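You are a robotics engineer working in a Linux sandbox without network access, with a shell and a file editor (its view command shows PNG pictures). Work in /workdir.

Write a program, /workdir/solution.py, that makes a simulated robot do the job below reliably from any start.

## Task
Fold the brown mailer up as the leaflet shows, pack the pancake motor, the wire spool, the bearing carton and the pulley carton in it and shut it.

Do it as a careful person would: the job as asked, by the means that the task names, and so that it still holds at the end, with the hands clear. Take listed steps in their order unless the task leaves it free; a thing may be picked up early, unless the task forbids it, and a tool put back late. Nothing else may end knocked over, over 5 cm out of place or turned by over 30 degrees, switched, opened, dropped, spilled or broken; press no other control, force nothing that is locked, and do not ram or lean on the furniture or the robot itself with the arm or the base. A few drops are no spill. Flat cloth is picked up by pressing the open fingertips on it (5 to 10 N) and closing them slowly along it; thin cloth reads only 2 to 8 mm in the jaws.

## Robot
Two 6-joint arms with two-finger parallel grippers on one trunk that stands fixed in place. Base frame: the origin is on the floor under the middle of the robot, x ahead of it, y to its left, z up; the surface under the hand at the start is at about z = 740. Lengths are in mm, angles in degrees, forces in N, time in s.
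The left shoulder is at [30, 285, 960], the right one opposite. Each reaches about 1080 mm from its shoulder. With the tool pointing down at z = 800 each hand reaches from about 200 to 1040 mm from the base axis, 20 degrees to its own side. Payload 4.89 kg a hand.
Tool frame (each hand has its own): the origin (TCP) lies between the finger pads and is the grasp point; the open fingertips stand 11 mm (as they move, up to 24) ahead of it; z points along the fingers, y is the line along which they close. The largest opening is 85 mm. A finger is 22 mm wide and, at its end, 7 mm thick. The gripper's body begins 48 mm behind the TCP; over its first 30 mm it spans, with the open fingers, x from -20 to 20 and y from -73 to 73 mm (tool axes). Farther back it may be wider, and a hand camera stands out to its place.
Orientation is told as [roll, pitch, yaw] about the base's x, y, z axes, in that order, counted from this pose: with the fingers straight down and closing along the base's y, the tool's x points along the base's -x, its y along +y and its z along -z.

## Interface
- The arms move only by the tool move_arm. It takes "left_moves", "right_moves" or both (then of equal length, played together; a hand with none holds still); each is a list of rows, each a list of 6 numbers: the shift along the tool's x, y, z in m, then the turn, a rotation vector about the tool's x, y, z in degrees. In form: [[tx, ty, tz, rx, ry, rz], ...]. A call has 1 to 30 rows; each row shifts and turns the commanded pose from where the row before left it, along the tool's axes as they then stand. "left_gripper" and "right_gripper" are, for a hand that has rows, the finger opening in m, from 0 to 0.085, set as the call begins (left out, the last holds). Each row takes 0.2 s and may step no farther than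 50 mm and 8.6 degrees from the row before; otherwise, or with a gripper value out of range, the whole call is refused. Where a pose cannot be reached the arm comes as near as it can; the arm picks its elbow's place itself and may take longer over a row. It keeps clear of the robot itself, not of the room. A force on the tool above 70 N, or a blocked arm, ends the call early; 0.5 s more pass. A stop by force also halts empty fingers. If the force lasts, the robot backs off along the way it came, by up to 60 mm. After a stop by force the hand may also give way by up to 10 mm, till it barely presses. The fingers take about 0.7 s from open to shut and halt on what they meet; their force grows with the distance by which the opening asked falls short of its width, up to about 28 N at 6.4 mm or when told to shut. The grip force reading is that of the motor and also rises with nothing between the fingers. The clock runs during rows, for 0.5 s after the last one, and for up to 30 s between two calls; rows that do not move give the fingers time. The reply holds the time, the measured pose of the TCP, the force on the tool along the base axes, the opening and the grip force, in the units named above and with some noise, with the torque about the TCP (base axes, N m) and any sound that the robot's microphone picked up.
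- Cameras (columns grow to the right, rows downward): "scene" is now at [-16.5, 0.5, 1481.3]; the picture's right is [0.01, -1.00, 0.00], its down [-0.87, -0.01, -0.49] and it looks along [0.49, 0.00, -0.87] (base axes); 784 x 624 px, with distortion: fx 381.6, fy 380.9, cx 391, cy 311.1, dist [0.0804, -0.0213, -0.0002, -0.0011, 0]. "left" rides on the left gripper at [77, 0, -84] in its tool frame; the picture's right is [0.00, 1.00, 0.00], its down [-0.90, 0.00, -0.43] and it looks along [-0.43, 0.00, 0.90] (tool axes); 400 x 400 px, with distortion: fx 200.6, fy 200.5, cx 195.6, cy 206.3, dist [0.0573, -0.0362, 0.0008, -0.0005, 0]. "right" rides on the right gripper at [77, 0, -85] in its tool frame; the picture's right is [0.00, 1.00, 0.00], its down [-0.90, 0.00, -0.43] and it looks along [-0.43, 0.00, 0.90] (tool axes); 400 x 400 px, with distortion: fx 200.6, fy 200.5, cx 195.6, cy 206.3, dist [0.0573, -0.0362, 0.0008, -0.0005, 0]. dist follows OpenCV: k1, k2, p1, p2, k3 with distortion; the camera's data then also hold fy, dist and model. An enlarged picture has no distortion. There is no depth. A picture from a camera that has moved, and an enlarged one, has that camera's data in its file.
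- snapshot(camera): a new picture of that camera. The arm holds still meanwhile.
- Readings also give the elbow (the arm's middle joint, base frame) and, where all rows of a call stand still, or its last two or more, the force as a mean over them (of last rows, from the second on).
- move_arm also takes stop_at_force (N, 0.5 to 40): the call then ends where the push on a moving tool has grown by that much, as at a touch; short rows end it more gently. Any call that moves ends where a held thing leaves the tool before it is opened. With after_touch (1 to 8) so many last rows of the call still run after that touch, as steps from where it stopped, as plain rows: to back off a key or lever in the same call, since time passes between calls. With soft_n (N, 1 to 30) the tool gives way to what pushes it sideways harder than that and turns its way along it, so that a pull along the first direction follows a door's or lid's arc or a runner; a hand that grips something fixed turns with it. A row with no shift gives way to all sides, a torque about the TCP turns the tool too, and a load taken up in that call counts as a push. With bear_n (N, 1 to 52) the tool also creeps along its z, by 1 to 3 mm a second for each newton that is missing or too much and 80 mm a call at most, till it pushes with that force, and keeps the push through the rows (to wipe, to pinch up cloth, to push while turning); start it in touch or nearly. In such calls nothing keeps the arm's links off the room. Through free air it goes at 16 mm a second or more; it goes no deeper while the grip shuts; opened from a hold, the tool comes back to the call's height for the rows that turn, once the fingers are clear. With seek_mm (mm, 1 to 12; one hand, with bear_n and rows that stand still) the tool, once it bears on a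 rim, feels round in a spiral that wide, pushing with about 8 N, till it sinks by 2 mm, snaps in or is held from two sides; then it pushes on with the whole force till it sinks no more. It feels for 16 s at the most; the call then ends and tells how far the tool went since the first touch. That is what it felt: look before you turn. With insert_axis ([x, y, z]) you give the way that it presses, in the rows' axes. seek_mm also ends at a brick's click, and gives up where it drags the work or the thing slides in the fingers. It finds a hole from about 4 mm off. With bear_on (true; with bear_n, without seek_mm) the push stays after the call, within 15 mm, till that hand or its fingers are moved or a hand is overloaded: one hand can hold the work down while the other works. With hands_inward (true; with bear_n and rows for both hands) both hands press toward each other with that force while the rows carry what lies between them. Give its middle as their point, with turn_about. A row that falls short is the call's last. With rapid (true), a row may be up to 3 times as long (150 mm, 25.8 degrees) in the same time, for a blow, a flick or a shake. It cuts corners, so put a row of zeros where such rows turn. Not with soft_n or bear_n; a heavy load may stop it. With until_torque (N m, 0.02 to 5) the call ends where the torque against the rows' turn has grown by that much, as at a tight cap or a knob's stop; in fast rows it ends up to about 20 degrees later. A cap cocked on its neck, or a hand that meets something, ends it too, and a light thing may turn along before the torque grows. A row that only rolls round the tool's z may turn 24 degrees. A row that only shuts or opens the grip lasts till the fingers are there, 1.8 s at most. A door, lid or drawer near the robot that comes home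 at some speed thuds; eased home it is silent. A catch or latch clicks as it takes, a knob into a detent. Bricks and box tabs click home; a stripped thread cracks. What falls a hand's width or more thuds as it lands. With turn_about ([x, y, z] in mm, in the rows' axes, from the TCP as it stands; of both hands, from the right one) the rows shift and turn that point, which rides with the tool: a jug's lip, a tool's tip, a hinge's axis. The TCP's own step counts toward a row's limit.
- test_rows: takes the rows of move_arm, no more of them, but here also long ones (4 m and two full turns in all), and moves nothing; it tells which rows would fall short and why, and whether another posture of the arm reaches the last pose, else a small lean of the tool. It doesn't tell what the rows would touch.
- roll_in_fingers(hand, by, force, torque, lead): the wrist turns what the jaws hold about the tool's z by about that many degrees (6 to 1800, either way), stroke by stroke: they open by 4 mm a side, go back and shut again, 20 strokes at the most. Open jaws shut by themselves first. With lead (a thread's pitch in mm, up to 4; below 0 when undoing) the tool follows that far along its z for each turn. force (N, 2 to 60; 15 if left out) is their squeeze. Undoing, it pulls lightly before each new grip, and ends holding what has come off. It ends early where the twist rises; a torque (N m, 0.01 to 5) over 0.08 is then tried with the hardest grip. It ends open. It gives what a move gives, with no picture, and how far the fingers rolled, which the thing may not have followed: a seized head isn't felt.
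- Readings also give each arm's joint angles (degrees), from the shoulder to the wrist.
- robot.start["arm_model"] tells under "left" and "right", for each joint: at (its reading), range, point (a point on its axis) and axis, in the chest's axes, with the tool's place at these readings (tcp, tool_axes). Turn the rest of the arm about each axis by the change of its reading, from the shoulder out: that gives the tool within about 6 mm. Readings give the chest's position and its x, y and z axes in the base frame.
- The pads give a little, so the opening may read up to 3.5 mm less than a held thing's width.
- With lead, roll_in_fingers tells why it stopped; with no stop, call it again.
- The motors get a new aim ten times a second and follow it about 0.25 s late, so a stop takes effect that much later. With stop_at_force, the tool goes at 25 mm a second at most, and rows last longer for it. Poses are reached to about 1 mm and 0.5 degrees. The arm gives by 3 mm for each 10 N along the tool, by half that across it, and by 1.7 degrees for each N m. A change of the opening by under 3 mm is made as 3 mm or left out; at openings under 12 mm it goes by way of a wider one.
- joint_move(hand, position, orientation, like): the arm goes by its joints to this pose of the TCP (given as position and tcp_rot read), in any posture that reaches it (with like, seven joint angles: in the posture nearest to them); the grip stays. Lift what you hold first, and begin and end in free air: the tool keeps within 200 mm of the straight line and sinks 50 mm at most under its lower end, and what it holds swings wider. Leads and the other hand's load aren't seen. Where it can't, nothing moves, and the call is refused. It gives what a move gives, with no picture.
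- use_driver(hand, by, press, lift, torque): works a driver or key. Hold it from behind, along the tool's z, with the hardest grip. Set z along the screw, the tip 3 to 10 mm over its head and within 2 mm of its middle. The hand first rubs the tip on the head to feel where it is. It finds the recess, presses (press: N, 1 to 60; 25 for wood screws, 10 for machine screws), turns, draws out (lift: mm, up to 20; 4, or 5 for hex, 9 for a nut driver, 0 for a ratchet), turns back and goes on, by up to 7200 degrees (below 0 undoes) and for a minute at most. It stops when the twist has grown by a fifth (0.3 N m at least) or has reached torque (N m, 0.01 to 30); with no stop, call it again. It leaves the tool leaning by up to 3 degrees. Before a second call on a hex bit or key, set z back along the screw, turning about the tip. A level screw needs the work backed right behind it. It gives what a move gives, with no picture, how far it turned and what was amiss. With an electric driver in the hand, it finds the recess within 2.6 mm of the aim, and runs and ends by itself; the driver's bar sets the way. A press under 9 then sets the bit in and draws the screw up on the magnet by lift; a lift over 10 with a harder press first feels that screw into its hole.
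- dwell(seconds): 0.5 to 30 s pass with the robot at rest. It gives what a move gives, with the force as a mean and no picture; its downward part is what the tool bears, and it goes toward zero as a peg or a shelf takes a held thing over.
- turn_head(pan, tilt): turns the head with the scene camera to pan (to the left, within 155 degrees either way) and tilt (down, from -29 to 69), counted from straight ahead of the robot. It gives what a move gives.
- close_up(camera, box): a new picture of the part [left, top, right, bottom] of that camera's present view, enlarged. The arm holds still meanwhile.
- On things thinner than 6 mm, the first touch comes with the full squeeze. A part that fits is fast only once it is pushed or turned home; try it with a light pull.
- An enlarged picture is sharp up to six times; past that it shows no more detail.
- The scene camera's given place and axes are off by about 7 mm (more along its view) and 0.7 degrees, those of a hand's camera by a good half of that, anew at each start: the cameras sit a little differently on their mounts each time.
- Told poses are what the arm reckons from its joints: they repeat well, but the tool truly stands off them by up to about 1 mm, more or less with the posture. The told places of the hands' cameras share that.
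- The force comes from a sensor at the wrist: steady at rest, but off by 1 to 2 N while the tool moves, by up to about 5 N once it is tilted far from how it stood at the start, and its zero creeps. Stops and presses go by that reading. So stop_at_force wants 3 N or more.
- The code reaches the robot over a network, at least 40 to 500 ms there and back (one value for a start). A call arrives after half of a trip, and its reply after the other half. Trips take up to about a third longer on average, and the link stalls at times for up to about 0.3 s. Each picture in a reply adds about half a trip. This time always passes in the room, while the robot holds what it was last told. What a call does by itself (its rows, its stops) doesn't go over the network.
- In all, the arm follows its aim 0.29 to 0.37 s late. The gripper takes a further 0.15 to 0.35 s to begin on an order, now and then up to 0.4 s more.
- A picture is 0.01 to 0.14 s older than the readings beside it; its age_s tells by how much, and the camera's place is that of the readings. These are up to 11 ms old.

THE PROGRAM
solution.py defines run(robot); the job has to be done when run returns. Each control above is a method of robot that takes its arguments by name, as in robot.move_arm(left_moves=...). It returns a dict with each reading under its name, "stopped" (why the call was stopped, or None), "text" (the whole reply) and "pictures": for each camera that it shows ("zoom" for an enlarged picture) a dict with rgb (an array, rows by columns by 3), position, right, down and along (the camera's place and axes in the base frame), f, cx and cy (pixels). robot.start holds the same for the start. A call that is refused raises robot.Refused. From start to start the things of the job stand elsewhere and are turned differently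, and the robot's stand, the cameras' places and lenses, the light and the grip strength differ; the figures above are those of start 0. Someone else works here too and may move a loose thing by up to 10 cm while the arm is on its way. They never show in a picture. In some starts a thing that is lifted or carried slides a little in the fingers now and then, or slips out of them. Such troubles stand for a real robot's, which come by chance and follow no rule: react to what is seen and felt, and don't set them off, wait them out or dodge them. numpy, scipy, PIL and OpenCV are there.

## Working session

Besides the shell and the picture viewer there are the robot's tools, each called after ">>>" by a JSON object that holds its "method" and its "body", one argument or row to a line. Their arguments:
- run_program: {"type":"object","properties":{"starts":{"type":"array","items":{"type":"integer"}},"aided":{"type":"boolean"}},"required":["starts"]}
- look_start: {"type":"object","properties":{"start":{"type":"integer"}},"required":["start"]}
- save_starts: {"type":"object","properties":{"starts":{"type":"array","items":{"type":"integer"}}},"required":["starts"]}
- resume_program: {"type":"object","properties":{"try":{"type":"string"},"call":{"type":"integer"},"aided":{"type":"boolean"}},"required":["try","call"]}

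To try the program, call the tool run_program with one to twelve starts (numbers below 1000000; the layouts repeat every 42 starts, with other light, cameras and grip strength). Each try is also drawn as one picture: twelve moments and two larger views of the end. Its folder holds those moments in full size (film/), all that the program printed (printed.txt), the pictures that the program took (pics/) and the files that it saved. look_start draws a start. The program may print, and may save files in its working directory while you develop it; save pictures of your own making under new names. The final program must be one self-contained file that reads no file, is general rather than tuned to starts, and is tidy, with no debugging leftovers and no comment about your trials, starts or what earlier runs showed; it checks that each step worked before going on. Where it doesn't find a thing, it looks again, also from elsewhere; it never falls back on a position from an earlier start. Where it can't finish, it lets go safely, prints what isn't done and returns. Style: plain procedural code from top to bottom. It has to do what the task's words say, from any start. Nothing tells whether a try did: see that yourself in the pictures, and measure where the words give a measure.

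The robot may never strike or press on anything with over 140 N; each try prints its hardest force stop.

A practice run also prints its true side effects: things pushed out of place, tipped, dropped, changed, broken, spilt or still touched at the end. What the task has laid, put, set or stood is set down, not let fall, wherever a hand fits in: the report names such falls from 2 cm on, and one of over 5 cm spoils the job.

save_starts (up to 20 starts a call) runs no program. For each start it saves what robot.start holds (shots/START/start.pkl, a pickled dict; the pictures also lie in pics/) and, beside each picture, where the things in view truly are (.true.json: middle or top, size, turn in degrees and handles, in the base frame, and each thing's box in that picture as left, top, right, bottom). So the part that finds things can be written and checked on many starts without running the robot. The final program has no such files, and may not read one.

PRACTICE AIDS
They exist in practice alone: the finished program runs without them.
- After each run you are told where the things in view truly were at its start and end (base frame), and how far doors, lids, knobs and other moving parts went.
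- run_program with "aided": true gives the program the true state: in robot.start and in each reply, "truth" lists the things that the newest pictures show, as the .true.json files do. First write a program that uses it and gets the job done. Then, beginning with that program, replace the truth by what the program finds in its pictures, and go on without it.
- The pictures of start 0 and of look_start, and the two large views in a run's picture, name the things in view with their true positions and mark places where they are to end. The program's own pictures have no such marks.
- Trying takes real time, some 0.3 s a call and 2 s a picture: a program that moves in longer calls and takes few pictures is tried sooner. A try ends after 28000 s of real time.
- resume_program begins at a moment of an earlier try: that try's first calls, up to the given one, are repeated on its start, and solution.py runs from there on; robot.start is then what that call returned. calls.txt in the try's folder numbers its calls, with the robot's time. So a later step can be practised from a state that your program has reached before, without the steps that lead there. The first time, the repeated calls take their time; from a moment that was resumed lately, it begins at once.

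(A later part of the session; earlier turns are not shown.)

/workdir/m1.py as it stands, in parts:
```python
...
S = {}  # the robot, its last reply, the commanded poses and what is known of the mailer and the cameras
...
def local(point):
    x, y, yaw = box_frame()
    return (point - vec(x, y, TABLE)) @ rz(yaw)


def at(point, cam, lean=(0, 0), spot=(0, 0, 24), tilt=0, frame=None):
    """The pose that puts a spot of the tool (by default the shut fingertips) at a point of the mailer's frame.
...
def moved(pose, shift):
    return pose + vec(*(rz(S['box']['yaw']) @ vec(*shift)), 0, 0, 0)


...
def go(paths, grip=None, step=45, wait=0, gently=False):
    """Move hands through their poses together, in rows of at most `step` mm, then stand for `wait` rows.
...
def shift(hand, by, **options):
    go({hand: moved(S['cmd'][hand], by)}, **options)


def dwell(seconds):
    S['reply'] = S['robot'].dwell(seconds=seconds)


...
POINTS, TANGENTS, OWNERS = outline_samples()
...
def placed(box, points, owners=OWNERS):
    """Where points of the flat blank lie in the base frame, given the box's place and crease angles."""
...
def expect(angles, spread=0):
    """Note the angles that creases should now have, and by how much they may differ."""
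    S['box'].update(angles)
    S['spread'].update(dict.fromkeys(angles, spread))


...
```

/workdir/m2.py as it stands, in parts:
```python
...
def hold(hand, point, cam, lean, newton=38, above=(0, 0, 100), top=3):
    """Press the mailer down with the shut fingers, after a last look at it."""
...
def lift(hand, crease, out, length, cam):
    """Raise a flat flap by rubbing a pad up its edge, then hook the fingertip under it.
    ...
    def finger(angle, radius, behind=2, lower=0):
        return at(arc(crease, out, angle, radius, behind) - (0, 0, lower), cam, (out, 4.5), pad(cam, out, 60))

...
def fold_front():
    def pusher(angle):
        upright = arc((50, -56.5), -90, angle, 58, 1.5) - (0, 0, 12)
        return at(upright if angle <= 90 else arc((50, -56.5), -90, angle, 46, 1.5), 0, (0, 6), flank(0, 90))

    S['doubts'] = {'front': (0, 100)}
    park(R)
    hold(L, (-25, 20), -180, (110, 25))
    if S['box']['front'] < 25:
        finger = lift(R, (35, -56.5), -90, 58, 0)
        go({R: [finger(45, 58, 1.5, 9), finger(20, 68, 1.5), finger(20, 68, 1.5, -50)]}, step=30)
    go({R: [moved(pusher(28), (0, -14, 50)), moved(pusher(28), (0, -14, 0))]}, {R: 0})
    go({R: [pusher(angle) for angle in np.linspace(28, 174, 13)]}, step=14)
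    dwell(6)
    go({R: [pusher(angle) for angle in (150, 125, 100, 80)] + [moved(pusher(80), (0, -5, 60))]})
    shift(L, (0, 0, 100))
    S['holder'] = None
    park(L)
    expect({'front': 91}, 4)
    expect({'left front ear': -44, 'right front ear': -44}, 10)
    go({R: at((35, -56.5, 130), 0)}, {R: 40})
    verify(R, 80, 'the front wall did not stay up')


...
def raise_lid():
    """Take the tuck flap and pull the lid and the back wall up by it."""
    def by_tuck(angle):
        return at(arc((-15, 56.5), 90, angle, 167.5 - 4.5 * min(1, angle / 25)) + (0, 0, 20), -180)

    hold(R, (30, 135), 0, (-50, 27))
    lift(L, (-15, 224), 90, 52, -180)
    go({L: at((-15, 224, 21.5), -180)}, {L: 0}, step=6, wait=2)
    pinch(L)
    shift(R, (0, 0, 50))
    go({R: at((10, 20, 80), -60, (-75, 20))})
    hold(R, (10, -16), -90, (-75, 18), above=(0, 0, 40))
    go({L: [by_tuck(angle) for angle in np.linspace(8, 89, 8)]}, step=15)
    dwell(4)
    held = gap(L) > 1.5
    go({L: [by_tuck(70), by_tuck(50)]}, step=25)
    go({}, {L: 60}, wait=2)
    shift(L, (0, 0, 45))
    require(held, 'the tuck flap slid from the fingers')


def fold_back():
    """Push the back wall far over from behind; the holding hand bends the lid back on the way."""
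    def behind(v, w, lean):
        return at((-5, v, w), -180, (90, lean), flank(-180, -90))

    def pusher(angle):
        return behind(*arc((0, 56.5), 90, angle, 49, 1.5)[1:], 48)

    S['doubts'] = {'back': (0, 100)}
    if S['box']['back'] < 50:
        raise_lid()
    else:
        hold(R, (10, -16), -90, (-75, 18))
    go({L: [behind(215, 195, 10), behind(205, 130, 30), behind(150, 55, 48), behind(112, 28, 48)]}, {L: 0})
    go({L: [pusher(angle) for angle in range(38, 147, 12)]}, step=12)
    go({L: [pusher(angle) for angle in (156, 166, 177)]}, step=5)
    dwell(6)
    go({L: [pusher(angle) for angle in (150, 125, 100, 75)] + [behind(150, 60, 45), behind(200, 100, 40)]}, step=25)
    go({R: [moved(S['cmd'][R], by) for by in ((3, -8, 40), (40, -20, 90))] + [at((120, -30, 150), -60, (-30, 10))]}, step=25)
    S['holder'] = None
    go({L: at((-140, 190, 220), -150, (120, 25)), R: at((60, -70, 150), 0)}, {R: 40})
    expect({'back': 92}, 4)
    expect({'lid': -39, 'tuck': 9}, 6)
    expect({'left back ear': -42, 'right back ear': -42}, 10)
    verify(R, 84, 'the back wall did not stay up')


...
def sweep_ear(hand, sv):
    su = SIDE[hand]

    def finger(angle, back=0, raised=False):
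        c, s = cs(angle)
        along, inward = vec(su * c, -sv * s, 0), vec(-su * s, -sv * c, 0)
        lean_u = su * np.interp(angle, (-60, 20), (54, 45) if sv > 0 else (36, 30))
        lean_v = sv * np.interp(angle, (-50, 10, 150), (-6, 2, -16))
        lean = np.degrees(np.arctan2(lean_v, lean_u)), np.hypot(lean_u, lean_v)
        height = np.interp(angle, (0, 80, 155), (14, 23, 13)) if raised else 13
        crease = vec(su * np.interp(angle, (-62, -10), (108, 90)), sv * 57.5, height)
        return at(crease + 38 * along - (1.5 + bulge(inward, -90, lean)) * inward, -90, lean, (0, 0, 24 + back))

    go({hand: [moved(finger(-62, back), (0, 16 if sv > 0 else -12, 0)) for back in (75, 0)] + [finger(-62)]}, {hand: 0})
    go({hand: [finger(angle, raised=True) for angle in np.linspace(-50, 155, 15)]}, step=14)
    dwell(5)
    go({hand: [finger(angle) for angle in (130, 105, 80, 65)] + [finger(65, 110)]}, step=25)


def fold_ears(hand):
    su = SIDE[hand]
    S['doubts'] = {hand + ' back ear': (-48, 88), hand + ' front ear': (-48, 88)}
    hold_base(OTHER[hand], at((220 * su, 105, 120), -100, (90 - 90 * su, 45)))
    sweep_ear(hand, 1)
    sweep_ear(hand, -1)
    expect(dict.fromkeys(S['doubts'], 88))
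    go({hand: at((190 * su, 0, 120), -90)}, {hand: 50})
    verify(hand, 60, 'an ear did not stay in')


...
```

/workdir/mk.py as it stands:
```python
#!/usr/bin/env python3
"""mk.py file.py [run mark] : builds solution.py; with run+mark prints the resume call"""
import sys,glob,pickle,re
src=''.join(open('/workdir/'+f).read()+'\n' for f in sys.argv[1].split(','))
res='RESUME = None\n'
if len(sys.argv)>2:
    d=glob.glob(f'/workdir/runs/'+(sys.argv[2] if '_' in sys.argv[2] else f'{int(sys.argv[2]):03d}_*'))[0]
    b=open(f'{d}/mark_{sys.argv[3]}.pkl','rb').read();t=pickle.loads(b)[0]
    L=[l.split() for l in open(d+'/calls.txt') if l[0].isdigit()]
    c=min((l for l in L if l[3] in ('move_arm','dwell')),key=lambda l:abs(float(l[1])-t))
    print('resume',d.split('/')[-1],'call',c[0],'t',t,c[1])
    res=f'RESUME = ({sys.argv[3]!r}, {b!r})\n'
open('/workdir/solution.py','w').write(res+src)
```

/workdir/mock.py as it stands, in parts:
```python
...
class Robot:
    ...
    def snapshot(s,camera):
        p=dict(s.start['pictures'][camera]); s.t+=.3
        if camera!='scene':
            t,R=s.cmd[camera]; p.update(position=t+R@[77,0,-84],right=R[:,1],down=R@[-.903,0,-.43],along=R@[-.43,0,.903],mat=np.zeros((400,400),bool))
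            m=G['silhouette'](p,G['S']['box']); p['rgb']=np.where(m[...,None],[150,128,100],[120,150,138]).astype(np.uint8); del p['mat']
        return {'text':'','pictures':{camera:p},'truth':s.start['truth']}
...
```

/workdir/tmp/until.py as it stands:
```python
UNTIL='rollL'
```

```bash
cd /workdir
for r in 063_start107 063_start56; do sed -n 118,158p runs/$r/calls.txt | awk 'NR>1{printf "%s:%.1f%s ", $1,$2-p,substr($4,1,1)} {p=$2}'; echo; echo; done
```

```text
119:1.5m 120:1.2m 121:1.0m 122:1.8m 123:3.8m 124:5.6d 125:2.7m 126:3.0m 127:3.8m 128:5.6d 129:2.6m 130:1.5m 131:0.1s 132:1.8m 133:3.4m 134:2.7m 135:0.1s 136:1.7m 137:1.6m 138:1.0m 139:1.7m 140:4.8m 141:5.6d 142:2.6m 143:1.8m 144:2.6m 145:1.6m 146:1.1m 147:3.3m 148:3.0m 149:0.1s 150:1.4m 151:3.0m 152:3.6m 153:1.0m 154:0.1s 155:1.7m 156:1.6m 157:1.0m 158:2.7m 

119:2.7m 120:3.8m 121:5.6d 122:2.8m 123:2.0m 124:3.8m 125:5.6d 126:2.6m 127:2.5m 128:0.1s 129:1.7m 130:4.3m 131:1.7m 132:0.1s 133:1.8m 134:1.6m 135:1.0m 136:1.8m 137:4.8m 138:5.6d 139:2.5m 140:2.0m 141:3.8m 142:5.6d 143:2.6m 144:1.6m 145:0.1s 146:1.3m 147:1.4m 148:1.4m 149:1.4m 150:1.0m 151:4.2m 152:1.8m 153:2.2m 154:1.8m 155:2.8m 156:3.1m 157:3.6d 158:3.0m 
```

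```bash
cd /workdir && cat > solution.py <<'E'
def run(robot):
    r = robot.start
    print(r['stopped'], {k: r[k] for k in ('time_s', 'left_position', 'left_contact_force', 'right_position', 'right_tcp_rot', 'right_contact_force')})
    print([l for l in r['text'].split('\n') if 'stop' in l])
    r = robot.snapshot(camera='scene')
    print([(t['name'][13:], t.get('now')) for t in r['truth'] if 'now' in t])
    robot.snapshot(camera='right')
E
```

```text
(no output)
```

>>> {"method": "resume_program", "body": {
  "try": "063_start107",
  "call": 144,
  "aided": true
}}

```text
start 107: the program ran to its end; ended at 272 s after 2 calls; force stops 1, the hardest at 70 N; side effects: mailer is still touched; picture: runs/066_start107/film.png
truly, at the start (base frame, mm): brown mailer middle [343.0, 76.0, 741.0], turned -120.0 degrees; pancake motor middle [418.0, -179.0, 764.0], turned -102.0 degrees; brown mailer inside top [347.0, 74.0, 743.0], turned -120.0 degrees; wire spool middle [402.0, -253.0, 758.0], turned -102.0 degrees; bearing carton middle [336.0, -162.0, 758.0], turned -102.0 degrees; pulley carton middle [320.0, -236.0, 759.0], turned -102.0 degrees; mailer leaflet middle [775.0, 180.0, 873.0], turned -84.0 degrees; brown mailer left lid wing middle [542.0, 80.0, 741.0], turned to 0.0 degrees (shut 90.0, open 0.0); brown mailer left back ear middle [473.0, 134.0, 741.0], turned to 0.0 degrees (shut 90.0, open 0.0); spares board middle [369.0, -207.0, 744.0], turned -102.0 degrees; brown mailer lid middle [490.0, -9.0, 741.0], turned to -0.0 degrees (shut 90.0, open 0.0); brown mailer tuck flap middle [559.0, -49.0, 741.0], turned to -0.0 degrees (shut 90.0, open 0.0); brown mailer back wall middle [417.0, 33.0, 741.0], turned to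 -0.0 degrees (shut 90.0, open 0.0); brown mailer left wall top middle [421.0, 210.0, 741.0], turned to 0.0 degrees (shut 90.0, open 0.0); brown mailer left outer wall middle [404.0, 182.0, 741.0], turned to -0.0 degrees (shut 90.0, open 0.0); brown mailer left inner wall middle [437.0, 238.0, 741.0], turned to 0.0 degrees (shut 90.0, open 0.0)
truly, at the end (base frame, mm): brown mailer middle [474.0, 208.0, 741.0], turned -87.0 degrees; pancake motor middle [418.0, -179.0, 764.0], turned -102.0 degrees; brown mailer inside top [478.0, 208.0, 743.0], turned -87.0 degrees; wire spool middle [402.0, -253.0, 758.0], turned -102.0 degrees; bearing carton middle [336.0, -162.0, 758.0], turned -102.0 degrees; pulley carton middle [320.0, -236.0, 759.0], turned -102.0 degrees; brown mailer left front ear middle [435.0, 295.0, 772.0], turned to 91.9 degrees (shut 90.0, open 0.0); brown mailer left back ear middle [506.0, 300.0, 772.0], turned to 89.2 degrees (shut 90.0, open 0.0); brown mailer back wall middle [535.0, 211.0, 770.0], turned to 82.2 degrees (shut 90.0, open 0.0); brown mailer front wall middle [414.0, 205.0, 770.0], turned to 83.4 degrees (shut 90.0, open 0.0); brown mailer left outer wall middle [469.0, 330.0, 742.0], turned to 0.7 degrees (shut 90.0, open 0.0); brown mailer left wall top middle [467.0, 363.0, 742.0], turned to -0.1 degrees (shut 90.0, open 0.0); brown mailer right front ear middle [402.0, 96.0, 767.0], turned to -43.0 degrees (shut 90.0, open 0.0); brown mailer lid middle [579.0, 213.0, 836.0], turned to -39.5 degrees (shut 90.0, open 0.0); brown mailer left lid wing middle [575.0, 316.0, 837.0], turned to 0.2 degrees (shut 90.0, open 0.0); brown mailer left inner wall middle [466.0, 394.0, 743.0], turned to -0.0 degrees (shut 90.0, open 0.0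)
truly, parts that move: brown mailer left lid wing turns from 90 (shut) to 0 (open) degrees: 0 at the start, 0 to 0.2 on the way, 0.2 at the end; brown mailer left back ear turns from 90 (shut) to 0 (open) degrees: 0 at the start, -78.9 to 152.9 on the way, 89.2 at the end; brown mailer lid turns from 90 (shut) to 0 (open) degrees: -0 at the start, -74.7 to 32.6 on the way, -39.5 at the end; brown mailer tuck flap turns from 90 (shut) to 0 (open) degrees: -0 at the start, -9.1 to 89 on the way, 10.9 at the end; brown mailer back wall turns from 90 (shut) to 0 (open) degrees: -0 at the start, -0 to 162.1 on the way, 82.2 at the end; brown mailer left wall top turns from 90 (shut) to 0 (open) degrees: 0 at the start, -0.1 to 0 on the way, -0.1 at the end; brown mailer left outer wall turns from 90 (shut) to 0 (open) degrees: -0 at the start, -0 to 0.7 on the way, 0.7 at the end; brown mailer left inner wall turns from 90 (shut) to 0 (open) degrees: 0 at the start, 0 to 0 on the way, -0 at the end
None {'time_s': 271.2, 'left_position': [473.0, 256.7, 768.8], 'left_contact_force': [0.0, -0.7, 3.1], 'right_position': [373.4, 15.9, 866.6], 'right_tcp_rot': [36.1, 5.6, 2.1], 'right_contact_force': [0.8, -1.0, -1.3]}
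['stops so far: 1, the hardest at 70 N']
[('left front ear', 91.9), ('left back ear', 89.2), ('back wall', 82.2), ('front wall', 83.4), ('left outer wall', 0.7), ('left wall top', -0.1), ('right front ear', -43.0), ('lid', -39.5), ('left lid wing', 0.2), ('left inner wall', -0.0)]
```

>>> {"method": "resume_program", "body": {
  "try": "063_start107",
  "call": 143,
  "aided": true
}}

```text
start 107: the program ran to its end; ended at 269 s after 2 calls; force stops 1, the hardest at 70 N; side effects: mailer is still touched; picture: runs/067_start107/film.png
truly, at the start (base frame, mm): brown mailer middle [343.0, 76.0, 741.0], turned -120.0 degrees; pancake motor middle [418.0, -179.0, 764.0], turned -102.0 degrees; brown mailer inside top [347.0, 74.0, 743.0], turned -120.0 degrees; wire spool middle [402.0, -253.0, 758.0], turned -102.0 degrees; bearing carton middle [336.0, -162.0, 758.0], turned -102.0 degrees; pulley carton middle [320.0, -236.0, 759.0], turned -102.0 degrees; mailer leaflet middle [775.0, 180.0, 873.0], turned -84.0 degrees; brown mailer left lid wing middle [542.0, 80.0, 741.0], turned to 0.0 degrees (shut 90.0, open 0.0); brown mailer left back ear middle [473.0, 134.0, 741.0], turned to 0.0 degrees (shut 90.0, open 0.0); spares board middle [369.0, -207.0, 744.0], turned -102.0 degrees; brown mailer lid middle [490.0, -9.0, 741.0], turned to -0.0 degrees (shut 90.0, open 0.0); brown mailer tuck flap middle [559.0, -49.0, 741.0], turned to -0.0 degrees (shut 90.0, open 0.0); brown mailer back wall middle [417.0, 33.0, 741.0], turned to -0.0 degrees (shut 90.0, open 0.0); brown mailer left wall top middle [421.0, 210.0, 741.0], turned to 0.0 degrees (shut 90.0, open 0.0); brown mailer left outer wall middle [404.0, 182.0, 741.0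], turned to -0.0 degrees (shut 90.0, open 0.0); brown mailer left inner wall middle [437.0, 238.0, 741.0], turned to 0.0 degrees (shut 90.0, open 0.0)
truly, at the end (base frame, mm): brown mailer middle [474.0, 208.0, 741.0], turned -87.0 degrees; pancake motor middle [418.0, -179.0, 764.0], turned -102.0 degrees; brown mailer inside top [478.0, 208.0, 743.0], turned -87.0 degrees; wire spool middle [402.0, -253.0, 758.0], turned -102.0 degrees; bearing carton middle [336.0, -162.0, 758.0], turned -102.0 degrees; pulley carton middle [320.0, -236.0, 759.0], turned -102.0 degrees; brown mailer right front ear middle [402.0, 96.0, 767.0], turned to -43.0 degrees (shut 90.0, open 0.0); brown mailer left front ear middle [435.0, 295.0, 772.0], turned to 91.9 degrees (shut 90.0, open 0.0); brown mailer left back ear middle [506.0, 300.0, 772.0], turned to 89.2 degrees (shut 90.0, open 0.0); brown mailer back wall middle [535.0, 211.0, 770.0], turned to 82.2 degrees (shut 90.0, open 0.0); brown mailer front wall middle [414.0, 205.0, 770.0], turned to 83.4 degrees (shut 90.0, open 0.0); brown mailer left outer wall middle [469.0, 330.0, 742.0], turned to 0.7 degrees (shut 90.0, open 0.0); brown mailer left wall top middle [467.0, 363.0, 742.0], turned to -0.1 degrees (shut 90.0, open 0.0); brown mailer right outer wall middle [480.0, 85.0, 742.0], turned to 0.6 degrees (shut 90.0, open 0.0); brown mailer right wall top middle [481.0, 53.0, 742.0], turned to -0.0 degrees (shut 90.0, open 0.0); brown mailer lid middle [579.0, 212.0, 836.0], turned to -39.5 degrees (shut 90.0, open 0.0)
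truly, parts that move: brown mailer left lid wing turns from 90 (shut) to 0 (open) degrees: 0 at the start, 0 to 0.2 on the way, 0.2 at the end; brown mailer left back ear turns from 90 (shut) to 0 (open) degrees: 0 at the start, -78.9 to 152.9 on the way, 89.2 at the end; brown mailer lid turns from 90 (shut) to 0 (open) degrees: -0 at the start, -74.7 to 32.6 on the way, -39.5 at the end; brown mailer tuck flap turns from 90 (shut) to 0 (open) degrees: -0 at the start, -9.1 to 89 on the way, 10.9 at the end; brown mailer back wall turns from 90 (shut) to 0 (open) degrees: -0 at the start, -0 to 162.1 on the way, 82.2 at the end; brown mailer left wall top turns from 90 (shut) to 0 (open) degrees: 0 at the start, -0.1 to 0 on the way, -0.1 at the end; brown mailer left outer wall turns from 90 (shut) to 0 (open) degrees: -0 at the start, -0 to 0.7 on the way, 0.7 at the end; brown mailer left inner wall turns from 90 (shut) to 0 (open) degrees: 0 at the start, 0 to 0 on the way, -0 at the end
stopped in row 6 (left hand): the force on the tool passed its limit at 70 N (the readings are from after the stop); the commanded pose is now the measured one {'time_s': 268.6, 'left_position': [472.4, 256.4, 768.9], 'left_contact_force': [-3.8, -0.3, 8.8], 'right_position': [365.6, 69.1, 793.8], 'right_tcp_rot': [36.1, 5.6, 2.0], 'right_contact_force': [0.7, -0.6, -0.4]}
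['stops so far: 1, the hardest at 70 N', 'stopped in row 6 (left hand): the force on the tool passed its limit at 70 N (the readings are from after the stop); the commanded pose is now the measured one']
[('right front ear', -43.0), ('left front ear', 91.9), ('left back ear', 89.2), ('back wall', 82.2), ('left outer wall', 0.7), ('front wall', 83.4), ('left wall top', -0.1), ('right outer wall', 0.6), ('right wall top', -0.0), ('lid', -39.5)]
```

```bash
cd /workdir && grep " earsR " runs/062_start65/moves.txt | sed 's/move //; s/  */ /g; s/lid=-*[0-9]*//; s/tuck=[0-9]*//; s/L[FB]E=-*[0-9]*//g' | cut -c1-170 | tail -11
```

```text
287.1 earsR |l[-44.6 -1.1 5.2] F[ 0.4 -7.5 30.1] o0.0 |r[218.8 103.3 120.8] F[ 0.4 -0. -0.6] o0.0   front=89 back=86  
288.4 earsR |l[-44.6 -1.1 5. ] F[-2.4 -9.2 39.1] o0.0 |r[218.8 103.2 120.9] F[ 0.5 -0. -0.7] o0.0   front=89 back=86  
290.5 earsR |l[-44.6 -1. 5.2] F[-1.1 -9.2 40.2] o0.0 |r[110.3 98.7 14. ] F[ 1.1 1.3 -0.8] o0.0 RBE=-29   front=89 back=87 
295.5 earsR |l[-44.6 -0.7 5. ] F[-2.3 -8.4 39.4] o0.0 |r[60.4 29.7 13.6] F[ 0.8 -0.5 -0.7] o0.0 RBE=153   front=89 back=86 RFE=-44 
301.5 earsR dwel |l[-44.6 -0.4 5.1] F[-2.1 -7.5 39. ] o0.0 |r[60.6 29.9 13.5] F[ 1.2 0.2 -0.9] o0.0 RBE=153   front=89 back=86 RFE=-44 
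304.4 earsR |l[-44.6 -0.3 5.1] F[-2.2 -7.4 38.8] o0.0 |r[193.2 19.2 90.2] F[ 0.4 0.3 -1.1] o0.0   front=89 back=86  
306.6 earsR |l[-44.6 -0.2 5.2] F[-0.9 -7.2 39. ] o0.0 |r[109.2 -99.8 13.6] F[ 0.9 -0.8 -0.6] o0.0 RFE=-32   front=89 back=86 
310.8 earsR |l[-44.6 0.1 5.2] F[-1.6 -6.8 39.2] o0.0 |r[ 60.4 -30. 13.7] F[ 1.5 0.1 -0.1] o0.0 RFE=158   RBE=90 front=91 back=86 
316.7 earsR dwel |l[-44.6 0.3 5.2] F[-1.4 -6.5 38.7] o0.0 |r[ 60.5 -30. 13.5] F[ 1. -0. 0.1] o0.0 RFE=158   RBE=90 front=91 back=86 
319.6 earsR |l[-44.6 0.4 5.2] F[-1.6 -5.9 37.9] o0.0 |r[173.1 -19.5 108. ] F[ 0.2 -0. -0.8] o0.0   front=90 back=86  
321.5 earsR |l[-44.6 0.4 5.2] F[-1.4 -6. 38.8] o0.0 |r[189.2 0.1 123.3] F[-0. -0.2 0. ] o50.4   front=90 back=86  
```

```bash
cd /workdir && cp m1.py tmp/m1_v5.py && cp m2.py tmp/m2_v5.py && python3 - <<'E'
s=open('m2.py').read()
def rep(old,new):
    global s
    assert s.count(old)==1,old
    s=s.replace(old,new)
rep("""    go({R: [moved(pusher(28), (0, -14, 50)), moved(pusher(28), (0, -14, 0))]}, {R: 0})
""","""    go({R: moved(pusher(28), (0, -14, 50))}, {R: 0}, wait=3)
    shift(R, (0, 0, -50))
""")
rep("""    hold(R, (30, 135), 0, (-50, 27))
    lift(L, (-15, 224), 90, 52, -180)
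""","""    bent = 'tuck' in S['spread']
    if bent:
        expect({'back': 15, 'lid': 12, 'left back ear': 0, 'right back ear': 0}, 10)
        expect({'tuck': 40}, 25)
    hold(R, (30, 135), 0, (-50, 27))
    if bent:  # the flap no longer lies flat, so a finger gets under it at once
        go({L: at((-15, 243, 140), -180)}, {L: 85}, wait=3)
        go({L: [at((-15, v, w), -180) for v, w in ((243, -8), (224, -8), (224, 8))]}, step=15)
    else:
        lift(L, (-15, 224), 90, 52, -180)
        expect({'tuck': 40}, 25)
""")
rep("if S['box']['back'] < 50:","if S['box']['back'] < 70:")
rep("""    go({L: [behind(215, 195, 10), behind(205, 130, 30), behind(150, 55, 48), behind(112, 28, 48)]}, {L: 0})
""","""    go({L: behind(235, 195, 10)}, {L: 0}, wait=3)
    go({L: [behind(228, 130, 30), behind(150, 55, 48), behind(112, 28, 48)]})
""")
rep("""for back in (75, 0)] + [finger(-62)]}, {hand: 0})""","""for back in (75, 0)] + [finger(-62)]})""")
rep("""    sweep_ear(hand, 1)
""","""    go({}, {hand: 0})
    sweep_ear(hand, 1)
""")
open('m2.py','w').write(s)
E
cat > inj3.py <<'E'
_raise_lid=raise_lid
COUNT=[0]
def raise_lid():
    _raise_lid(); COUNT[0]+=1
    if COUNT[0]==1:
        go({L: at((-5,196,195),-180)},{L:0},wait=4); go({L:[at((-5,196,120),-180), at((-5,150,45),-180,(90,30)), at((-5,120,25),-180,(90,48))]},step=25)
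        dwell(4); go({L:[at((-5,160,70),-180,(90,45)), at((-5,200,120),-180,(90,40))]})
        expect({'back': 92}, 4); expect({'lid': -39, 'tuck': 9}, 6); expect({'left back ear': -42, 'right back ear': -42}, 10)
        raise RuntimeError('injected crush')
    if COUNT[0]==2: raise RuntimeError('injected slip')
E
echo "UNTIL='far'" > tmp/until.py && ./mk.py m1.py,m2.py,dev.py,inj3.py,tmp/until.py
```

```text
(no output)
```

>>> {"method": "run_program", "body": {
  "starts": [49],
  "aided": true
}}

```text
start 49: the program ran to its end; ended at 400 s after 200 calls; force stops 0; side effects: none; picture: runs/068_start49/film.png
truly, at the start (base frame, mm): brown mailer middle [385.0, 189.0, 741.0], turned -75.0 degrees; pancake motor middle [417.0, -171.0, 764.0], turned -125.0 degrees; brown mailer inside top [389.0, 190.0, 743.0], turned -75.0 degrees; wire spool middle [374.0, -234.0, 758.0], turned -125.0 degrees; bearing carton middle [348.0, -123.0, 758.0], turned -125.0 degrees; pulley carton middle [305.0, -186.0, 759.0], turned -125.0 degrees; brown mailer lid middle [549.0, 234.0, 741.0], turned to -0.0 degrees (shut 90.0, open 0.0); brown mailer back wall middle [468.0, 212.0, 741.0], turned to -0.0 degrees (shut 90.0, open 0.0); brown mailer right lid wing middle [577.0, 134.0, 741.0], turned to 0.0 degrees (shut 90.0, open 0.0); brown mailer right back ear middle [497.0, 100.0, 741.0], turned to 0.0 degrees (shut 90.0, open 0.0); brown mailer tuck flap middle [626.0, 255.0, 741.0], turned to -0.0 degrees (shut 90.0, open 0.0); brown mailer left lid wing middle [522.0, 334.0, 741.0], turned to 0.0 degrees (shut 90.0, open 0.0); mailer leaflet middle [773.0, 155.0, 873.0], turned -88.0 degrees; brown mailer right outer wall middle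 [417.0, 71.0, 741.0], turned to -0.0 degrees (shut 90.0, open 0.0); brown mailer left back ear middle [436.0, 322.0, 741.0], turned to 0.0 degrees (shut 90.0, open 0.0); brown mailer right wall top middle [426.0, 40.0, 741.0], turned to 0.0 degrees (shut 90.0, open 0.0)
truly, at the end (base frame, mm): brown mailer middle [468.0, 206.0, 741.0], turned -90.0 degrees; pancake motor middle [417.0, -171.0, 764.0], turned -125.0 degrees; brown mailer inside top [472.0, 206.0, 743.0], turned -90.0 degrees; wire spool middle [374.0, -234.0, 758.0], turned -125.0 degrees; bearing carton middle [348.0, -123.0, 758.0], turned -125.0 degrees; pulley carton middle [305.0, -186.0, 759.0], turned -125.0 degrees; brown mailer front wall middle [412.0, 206.0, 770.0], turned to 90.2 degrees (shut 90.0, open 0.0); brown mailer right front ear middle [395.0, 98.0, 769.0], turned to -43.2 degrees (shut 90.0, open 0.0); brown mailer left lid wing middle [563.0, 309.0, 841.0], turned to 0.7 degrees (shut 90.0, open 0.0); brown mailer lid middle [563.0, 206.0, 840.0], turned to -40.0 degrees (shut 90.0, open 0.0); brown mailer back wall middle [526.0, 206.0, 771.0], turned to 88.2 degrees (shut 90.0, open 0.0); brown mailer right lid wing middle [564.0, 103.0, 841.0], turned to 1.1 degrees (shut 90.0, open 0.0); brown mailer right outer wall middle [468.0, 83.0, 742.0], turned to 0.1 degrees (shut 90.0, open 0.0); brown mailer left front ear middle [394.0, 314.0, 769.0], turned to -43.2 degrees (shut 90.0, open 0.0); brown mailer right back ear middle [543.0, 98.0, 769.0], turned to -44.6 degrees (shut 90.0, open 0.0); brown mailer tuck flap middle [613.0, 206.0, 903.0], turned to 11.1 degrees (shut 90.0, open 0.0)
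truly, parts that move: brown mailer lid turns from 90 (shut) to 0 (open) degrees: -0 at the start, -75.3 to 33.8 on the way, -40 at the end; brown mailer back wall turns from 90 (shut) to 0 (open) degrees: -0 at the start, -0.1 to 162.1 on the way, 88.2 at the end; brown mailer right lid wing turns from 90 (shut) to 0 (open) degrees: 0 at the start, 0 to 1.3 on the way, 1.1 at the end; brown mailer right back ear turns from 90 (shut) to 0 (open) degrees: 0 at the start, -78.8 to 0.5 on the way, -44.6 at the end; brown mailer tuck flap turns from 90 (shut) to 0 (open) degrees: -0 at the start, -10 to 90.5 on the way, 11.1 at the end; brown mailer left lid wing turns from 90 (shut) to 0 (open) degrees: 0 at the start, 0 to 0.8 on the way, 0.7 at the end; brown mailer right outer wall turns from 90 (shut) to 0 (open) degrees: -0 at the start, -0 to 0.2 on the way, 0.1 at the end; brown mailer left back ear turns from 90 (shut) to 0 (open) degrees: 0 at the start, -78.8 to 0.1 on the way, -44.6 at the end
Trying to fold the back wall up: injected crush.
Trying to fold the back wall up: the back wall did not stay up.
Trying to fold the back wall up: injected slip.
```

```bash
cd /workdir && d=$(ls -d runs/*_start49 | tail -1); echo $d; sed -n '/== back/,$p' $d/log.txt | cut -c1-190; grep -E " (back|let|see) " $d/moves.txt | sed 's/move //; s/  */ /g; s/front=[0-9]*//; s/[LR][FB]E=-*[0-9]*//g; s/|r\[[^]]*\]//' | cut -c1-120 | awk '/let|see/{p=1} p' | grep " back " | awk 'NR>=5 && NR<=12 || NR>=16 && NR<=22'
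```

```text
runs/068_start49
== back 98
  look#13 q0.98 d[ 0.5  2.5 -0.2] err[-0.3  0.4 -0.5] front=90/90 LFE=-44 RFE=-44
  look#14 q0.98 d[ 2.  -1.5  0.6] err[ 1.6 -1.1  0.1] front=90/90 LFE=-44 RFE=-44
  FAIL injected crush ['fold_back:657']
== let 174
== see 183
  look#16 q0.81 d[-0.  -1.1  0.2] err[ 0.6 -3.2  0.3] front=88/90 back=73 lid=-58 tuck=2 LFE=-41/-43 LBE=-25/0 RFE=-43/-43 RBE=-15
== back 191
  look#17 q0.53 d[-0.   2.3 -0.1] err[ 0.6 -0.9  0.2] front=88/90 back=62/14 lid=-71/11 tuck=2 LFE=-41/-43 LBE=-25/0 RFE=-42/-43 RBE=-20/0
  look#18 q0.55 d[ 0.1  1.9 -0.2] err[ 0.7 -1.3  0.1] front=88/90 back=63/14 lid=-55/11 tuck=-2 LFE=-41/-43 LBE=-23 RFE=-42/-43 RBE=-19/0
  look#19 q0.76 d[ 0.1 -0.6 -0.3] err[ 0.8 -2.8 -0.2] front=90/90 back=31/14 lid=-17 tuck=9/8 LFE=-44/-43 LBE=-53 RFE=-44/-43 RBE=-18/0
  FAIL the back wall did not stay up ['fold_back:672', 'verify:445']
== let 230
== see 240
  look#21 q0.86 d[-0.2  0.2  0.4] err[ 0.6 -2.6  0.2] front=88/90 back=43 lid=-31 tuck=13 LFE=-41/-43 LBE=-21/0 RFE=-42/-43 RBE=-9
== back 248
  look#22 q0.95 d[-0.4  2.4 -0.2] err[ 0.2 -0.2  0. ] front=88/90 back=13/14 lid=11/11 tuck=8/8 LFE=-41 LBE=-1/0 RFE=-42 RBE=5/0
  FAIL injected slip ['fold_back:657']
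== let 296
== see 305
  look#24 q0.87 d[-1.5  0.6 -0.5] err[-0.3 -2.5 -0.4] front=84/86 back=38 lid=7/11 tuck=19/18 LFE=-41 LBE=-2/0 RFE=-43/-43 RBE=2
== back 313
  look#25 q0.92 d[ 0.1  3.9 -0.4] err[-0.3  1.4 -0.9] front=84/86 back=36/35 lid=10/11 tuck=19/18 LFE=-41 LBE=-1/0 RFE=-43 RBE=2/0
  look#26 q0.96 d[-0.7  1.5 -0.7] err[ 0.  -2.1 -0.5] front=83/83 back=91/91 lid=-39/-40 tuck=9/11 LFE=-43 LBE=-43 RFE=-44/-43 RBE=-46/-45
== far 385
  look#27 q0.97 d[ 0.   0.6 -0. ] err[ 0.  -1.4 -0.6] front=83/83 back=91/91 lid=-39/-40 tuck=9/11 LFE=-44/-43 LBE=-43 RFE=-43/-43 RBE=-45/-45
  look#28 q0.97 d[ 1.7 -1.2 -0.2] err[-0.3 -2.2 -0.2] front=90/90 back=89/88 lid=-40/-40 tuck=9/11 LFE=-44/-43 LBE=-43 RFE=-44/-43 RBE=-46/-45
202.8 back |l[-242.6 131.2 205.4] F[0.1 0.1 0.4] o0.0  F[ 8.8 -5. 32.4] o0.0  back=14   
204.0 back |l[-242.5 131.1 205.5] F[0.1 0.2 0.3] o0.0  F[10.5 -7.5 37.4] o0.0  back=14   
206.7 back |l[ -4.9 240.5 193.8] F[-0.1 0.2 0.3] o0.0  F[10.2 -5. 37. ] o0.0  back=14   tuck=9 
209.3 back |l[ -4.9 115.8 23.2] F[-0.4 -0.1 2.1] o0.0  F[ 9.7 -5. 36.8] o0.0  lid=9 back=5  tuck=8  
212.4 back |l[-4.8 20. 25.7] F[-0.5 0. 1.8] o0.0  F[10.1 -5.1 37.2] o0.0  back=12  lid=11  
214.6 back |l[-4.7 12.4 6.7] F[ 0.5 0.8 22.8] o0.0  F[ 9.1 -4.6 36.7] o0.0  back=12   lid=11 
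221.3 back dwel |l[-5. 12.5 6.7] F[-0.2 0.7 23. ] o0.0  F[ 8.2 -4.3 36.2] o0.0  back=12   lid=11 
224.5 back |l[ -5.2 204.3 95.9] F[-0.3 -0.3 0.7] o0.0  F[ 8.2 -4.5 36.6] o0.0  tuck=8 lid=11 back=13   
253.1 back |l[-241. 131.9 205.7] F[-0.1 0.1 0.4] o0.0  F[-1.2 0.9 0.6] o0.0 lid=11 back=15 tuck=8  
254.8 back |l[-240.9 131.7 205.8] F[-0.1 0.2 0.5] o0.0  F[ 1.5 -1.4 13.7] o0.0 back=16 lid=11 tuck=8  
256.2 back |l[-240.5 131.3 205.9] F[0. 0. 0.5] o0.0  F[ 7.3 -6. 28.1] o0.0 back=16 lid=11 tuck=8  
257.3 back |l[-240.5 131.2 206. ] F[-0.3 0.3 0.2] o0.0  F[ 8.9 -9.5 34.6] o0.0 back=16 lid=11 tuck=8  
260.1 back |l[-14.6 241.8 152.6] F[-0.5 0.2 0. ] o85.3  F[ 8. -9.7 34.5] o0.0 back=16 lid=11 tuck=8  
263.8 back |l[-15.2 226.9 23.4] F[-1.4 11.4 4.3] o85.5  F[ 8.6 -9.7 34.5] o0.0 tuck=31 back=16 lid=11  
265.9 back |l[-14.6 224.8 21. ] F[-1.5 7.4 0. ] o3.2  F[ 8.2 -9.8 34.6] o0.0 tuck=90 back=16 lid=11  
```

```bash
cd /workdir && python3 - <<'E'
s=open('m2.py').read()
old="""    if S['box']['back'] < 70:
        raise_lid()
"""
new="""    rearmost = local(placed(S['box'], POINTS))[:, 1].max()
    if S['box']['back'] < 25 or rearmost > 215:  # too low for the hand to get behind it
        raise_lid()
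"""
assert s.count(old)==1
open('m2.py','w').write(s.replace(old,new))
E
./mk.py m1.py,m2.py,dev.py,tmp/until.py 068_start49 back2; sed -n 95,107p runs/063_start49/calls.txt | tr '\n' ';'
```

```text
resume 068_start49 call 102 t 191.2 191.2
95 186.7 s snapshot;96 189.8 s move_arm;97 191.5 s move_arm;98 193.2 s move_arm;99 194.4 s move_arm;100 197.0 s move_arm;101 200.3 s move_arm;102 200.6 s snapshot;103 202.2 s move_arm;104 205.5 s move_arm;105 208.0 s move_arm;106 208.3 s snapshot;107 210.9 s move_arm;
```

>>> {"method": "resume_program", "body": {
  "try": "063_start49",
  "call": 104,
  "aided": true
}}

```text
start 49: the program ran to its end; ended at 293 s after 41 calls; force stops 0; side effects: none; picture: runs/069_start49/film.png
truly, at the start (base frame, mm): brown mailer middle [385.0, 189.0, 741.0], turned -75.0 degrees; pancake motor middle [417.0, -171.0, 764.0], turned -125.0 degrees; brown mailer inside top [389.0, 190.0, 743.0], turned -75.0 degrees; wire spool middle [374.0, -234.0, 758.0], turned -125.0 degrees; bearing carton middle [348.0, -123.0, 758.0], turned -125.0 degrees; pulley carton middle [305.0, -186.0, 759.0], turned -125.0 degrees; brown mailer lid middle [549.0, 234.0, 741.0], turned to -0.0 degrees (shut 90.0, open 0.0); brown mailer back wall middle [468.0, 212.0, 741.0], turned to -0.0 degrees (shut 90.0, open 0.0); brown mailer right lid wing middle [577.0, 134.0, 741.0], turned to 0.0 degrees (shut 90.0, open 0.0); brown mailer right back ear middle [497.0, 100.0, 741.0], turned to 0.0 degrees (shut 90.0, open 0.0); brown mailer tuck flap middle [626.0, 255.0, 741.0], turned to -0.0 degrees (shut 90.0, open 0.0); brown mailer left lid wing middle [522.0, 334.0, 741.0], turned to 0.0 degrees (shut 90.0, open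 0.0); mailer leaflet middle [773.0, 155.0, 873.0], turned -88.0 degrees; brown mailer right outer wall middle [417.0, 71.0, 741.0], turned to -0.0 degrees (shut 90.0, open 0.0); brown mailer left back ear middle [436.0, 322.0, 741.0], turned to 0.0 degrees (shut 90.0, open 0.0); brown mailer right wall top middle [426.0, 40.0, 741.0], turned to 0.0 degrees (shut 90.0, open 0.0)
truly, at the end (base frame, mm): brown mailer middle [468.0, 206.0, 741.0], turned -90.0 degrees; pancake motor middle [417.0, -171.0, 764.0], turned -125.0 degrees; brown mailer inside top [472.0, 206.0, 743.0], turned -90.0 degrees; wire spool middle [374.0, -234.0, 758.0], turned -125.0 degrees; bearing carton middle [348.0, -123.0, 758.0], turned -125.0 degrees; pulley carton middle [305.0, -186.0, 759.0], turned -125.0 degrees; brown mailer front wall middle [411.0, 206.0, 770.0], turned to 90.3 degrees (shut 90.0, open 0.0); brown mailer right front ear middle [394.0, 98.0, 769.0], turned to -43.5 degrees (shut 90.0, open 0.0); brown mailer left lid wing middle [563.0, 309.0, 841.0], turned to 0.3 degrees (shut 90.0, open 0.0); brown mailer lid middle [562.0, 205.0, 840.0], turned to -40.1 degrees (shut 90.0, open 0.0); brown mailer back wall middle [525.0, 205.0, 771.0], turned to 88.3 degrees (shut 90.0, open 0.0); brown mailer right lid wing middle [562.0, 102.0, 841.0], turned to 1.1 degrees (shut 90.0, open 0.0); brown mailer right outer wall middle [467.0, 83.0, 742.0], turned to 0.1 degrees (shut 90.0, open 0.0); brown mailer left front ear middle [394.0, 314.0, 769.0], turned to -43.5 degrees (shut 90.0, open 0.0); brown mailer tuck flap middle [606.0, 205.0, 906.0], turned to 24.4 degrees (shut 90.0, open 0.0); brown mailer right back ear middle [542.0, 98.0, 769.0], turned to -44.6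 degrees (shut 90.0, open 0.0)
truly, parts that move: brown mailer lid turns from 90 (shut) to 0 (open) degrees: -0 at the start, -75.5 to 25.1 on the way, -40.1 at the end; brown mailer back wall turns from 90 (shut) to 0 (open) degrees: -0 at the start, -0 to 162.1 on the way, 88.3 at the end; brown mailer right lid wing turns from 90 (shut) to 0 (open) degrees: 0 at the start, 0 to 1.1 on the way, 1.1 at the end; brown mailer right back ear turns from 90 (shut) to 0 (open) degrees: 0 at the start, -78.9 to 0.6 on the way, -44.6 at the end; brown mailer tuck flap turns from 90 (shut) to 0 (open) degrees: -0 at the start, -7.4 to 151.1 on the way, 24.4 at the end; brown mailer left lid wing turns from 90 (shut) to 0 (open) degrees: 0 at the start, 0 to 0.3 on the way, 0.3 at the end; brown mailer right outer wall turns from 90 (shut) to 0 (open) degrees: -0 at the start, -0 to 0.2 on the way, 0.1 at the end; brown mailer left back ear turns from 90 (shut) to 0 (open) degrees: 0 at the start, -78.9 to 0.1 on the way, -78.8 at the end
```

```bash
cd /workdir && d=$(ls -d runs/*_start49 | tail -1); echo $d; cut -c1-170 $d/log.txt; grep -E " back " $d/moves.txt | sed 's/move //; s/  */ /g; s/front=[0-9]*//; s/[LR][FB]E=-*[0-9]*//g; s/|r\[[^]]*\]//' | cut -c1-120 | sed -n '5,9p;15,21p'
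```

```text
runs/069_start49
== resume 206
== back 206
  look#1 q0.96 d[-0.2  3.5 -0.6] err[-0.6  0.3 -0.3] front=88/90 back=8/9 lid=11/10 tuck=63/63 LFE=-41 LBE=-1/0 RFE=-43 RBE=6/1
  look#2 q0.95 d[-0.7  1.2 -0.8] err[-0.3 -2.5 -0.1] front=86/87 back=91/91 lid=-39/-40 tuck=9/24 LFE=-44 LBE=-42 RFE=-44/-44 RBE=-46/-45
== far 278
  look#3 q0.99 d[-0.2  0.5 -0. ] err[-0.5 -2.  -0.1] front=87/87 back=91/91 lid=-40/-40 tuck=9/24 LFE=-44/-44 LBE=-42 RFE=-44/-44 RBE=-45/-45
  look#4 q0.97 d[ 1.3 -0.7 -0.5] err[-0.7 -1.7 -0.5] front=90/90 back=89/88 lid=-40/-40 tuck=9/24 LFE=-44/-44 LBE=-43 RFE=-44/-44 RBE=-45/-45
214.4 back |l[-241.9 128.9 206.2] F[-0.2 0.4 0.1] o0.0  F[ 8.5 -9.3 33.9] o0.0 back=10 lid=10 tuck=63  
217.2 back |l[-13.9 241.7 153. ] F[-0.3 0.1 0.2] o84.7  F[ 8. -9.2 33.8] o0.0 back=10 lid=10 tuck=63  
220.9 back |l[-14.3 222.5 20.5] F[-0.2 0.2 -0.3] o84.7  F[ 7.9 -8.6 33.7] o0.0 tuck=63 back=10 lid=10  
222.8 back |l[-14.4 224.7 21.1] F[ 2.2 6.2 -0.2] o3.2  F[ 7.9 -8.8 34.2] o0.0 tuck=90 back=10 lid=10  
224.5 back |l[-14.7 224.7 21.1] F[ 2.5 6. -0.4] o3.2  F[ 7.8 -7.2 33.6] o0.0 tuck=90 back=10 lid=10  
234.6 back |l[-15. 223.2 21.9] F[0.5 1.8 1.5] o2.9  F[ 7.9 -5. 29.7] o0.0 tuck=90    
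235.7 back |l[-15. 223.2 22. ] F[0.2 2.2 1. ] o2.9  F[10. -7.6 36.8] o0.0 tuck=90    
241.2 back |l[-15.8 58.3 185. ] F[-5.3 2.3 1. ] o2.9  F[10.3 -7.7 37.3] o0.0 tuck=-7  back=72 lid=25   
246.0 back dwel |l[-15.7 58.2 185.1] F[-4. 1.8 2.4] o2.9  F[ 9.1 -6.9 36.8] o0.0 tuck=-7  back=73 lid=25   
248.2 back |l[-14.9 160.6 148.6] F[-3.8 3.7 4.7] o3.2  F[10.2 -6.2 37.7] o0.0 tuck=32  lid=21 back=37   
251.4 back |l[-15.1 160.3 154.5] F[0.2 0.3 0.1] o60.3  F[ 9.8 -5.6 37.2] o0.0  tuck=34 lid=10 back=36   
252.6 back |l[-14.4 159.9 196.9] F[-0. 0.2 -0.3] o60.3  F[ 9.6 -5. 36.8] o0.0  tuck=34 back=36   lid=10 
```

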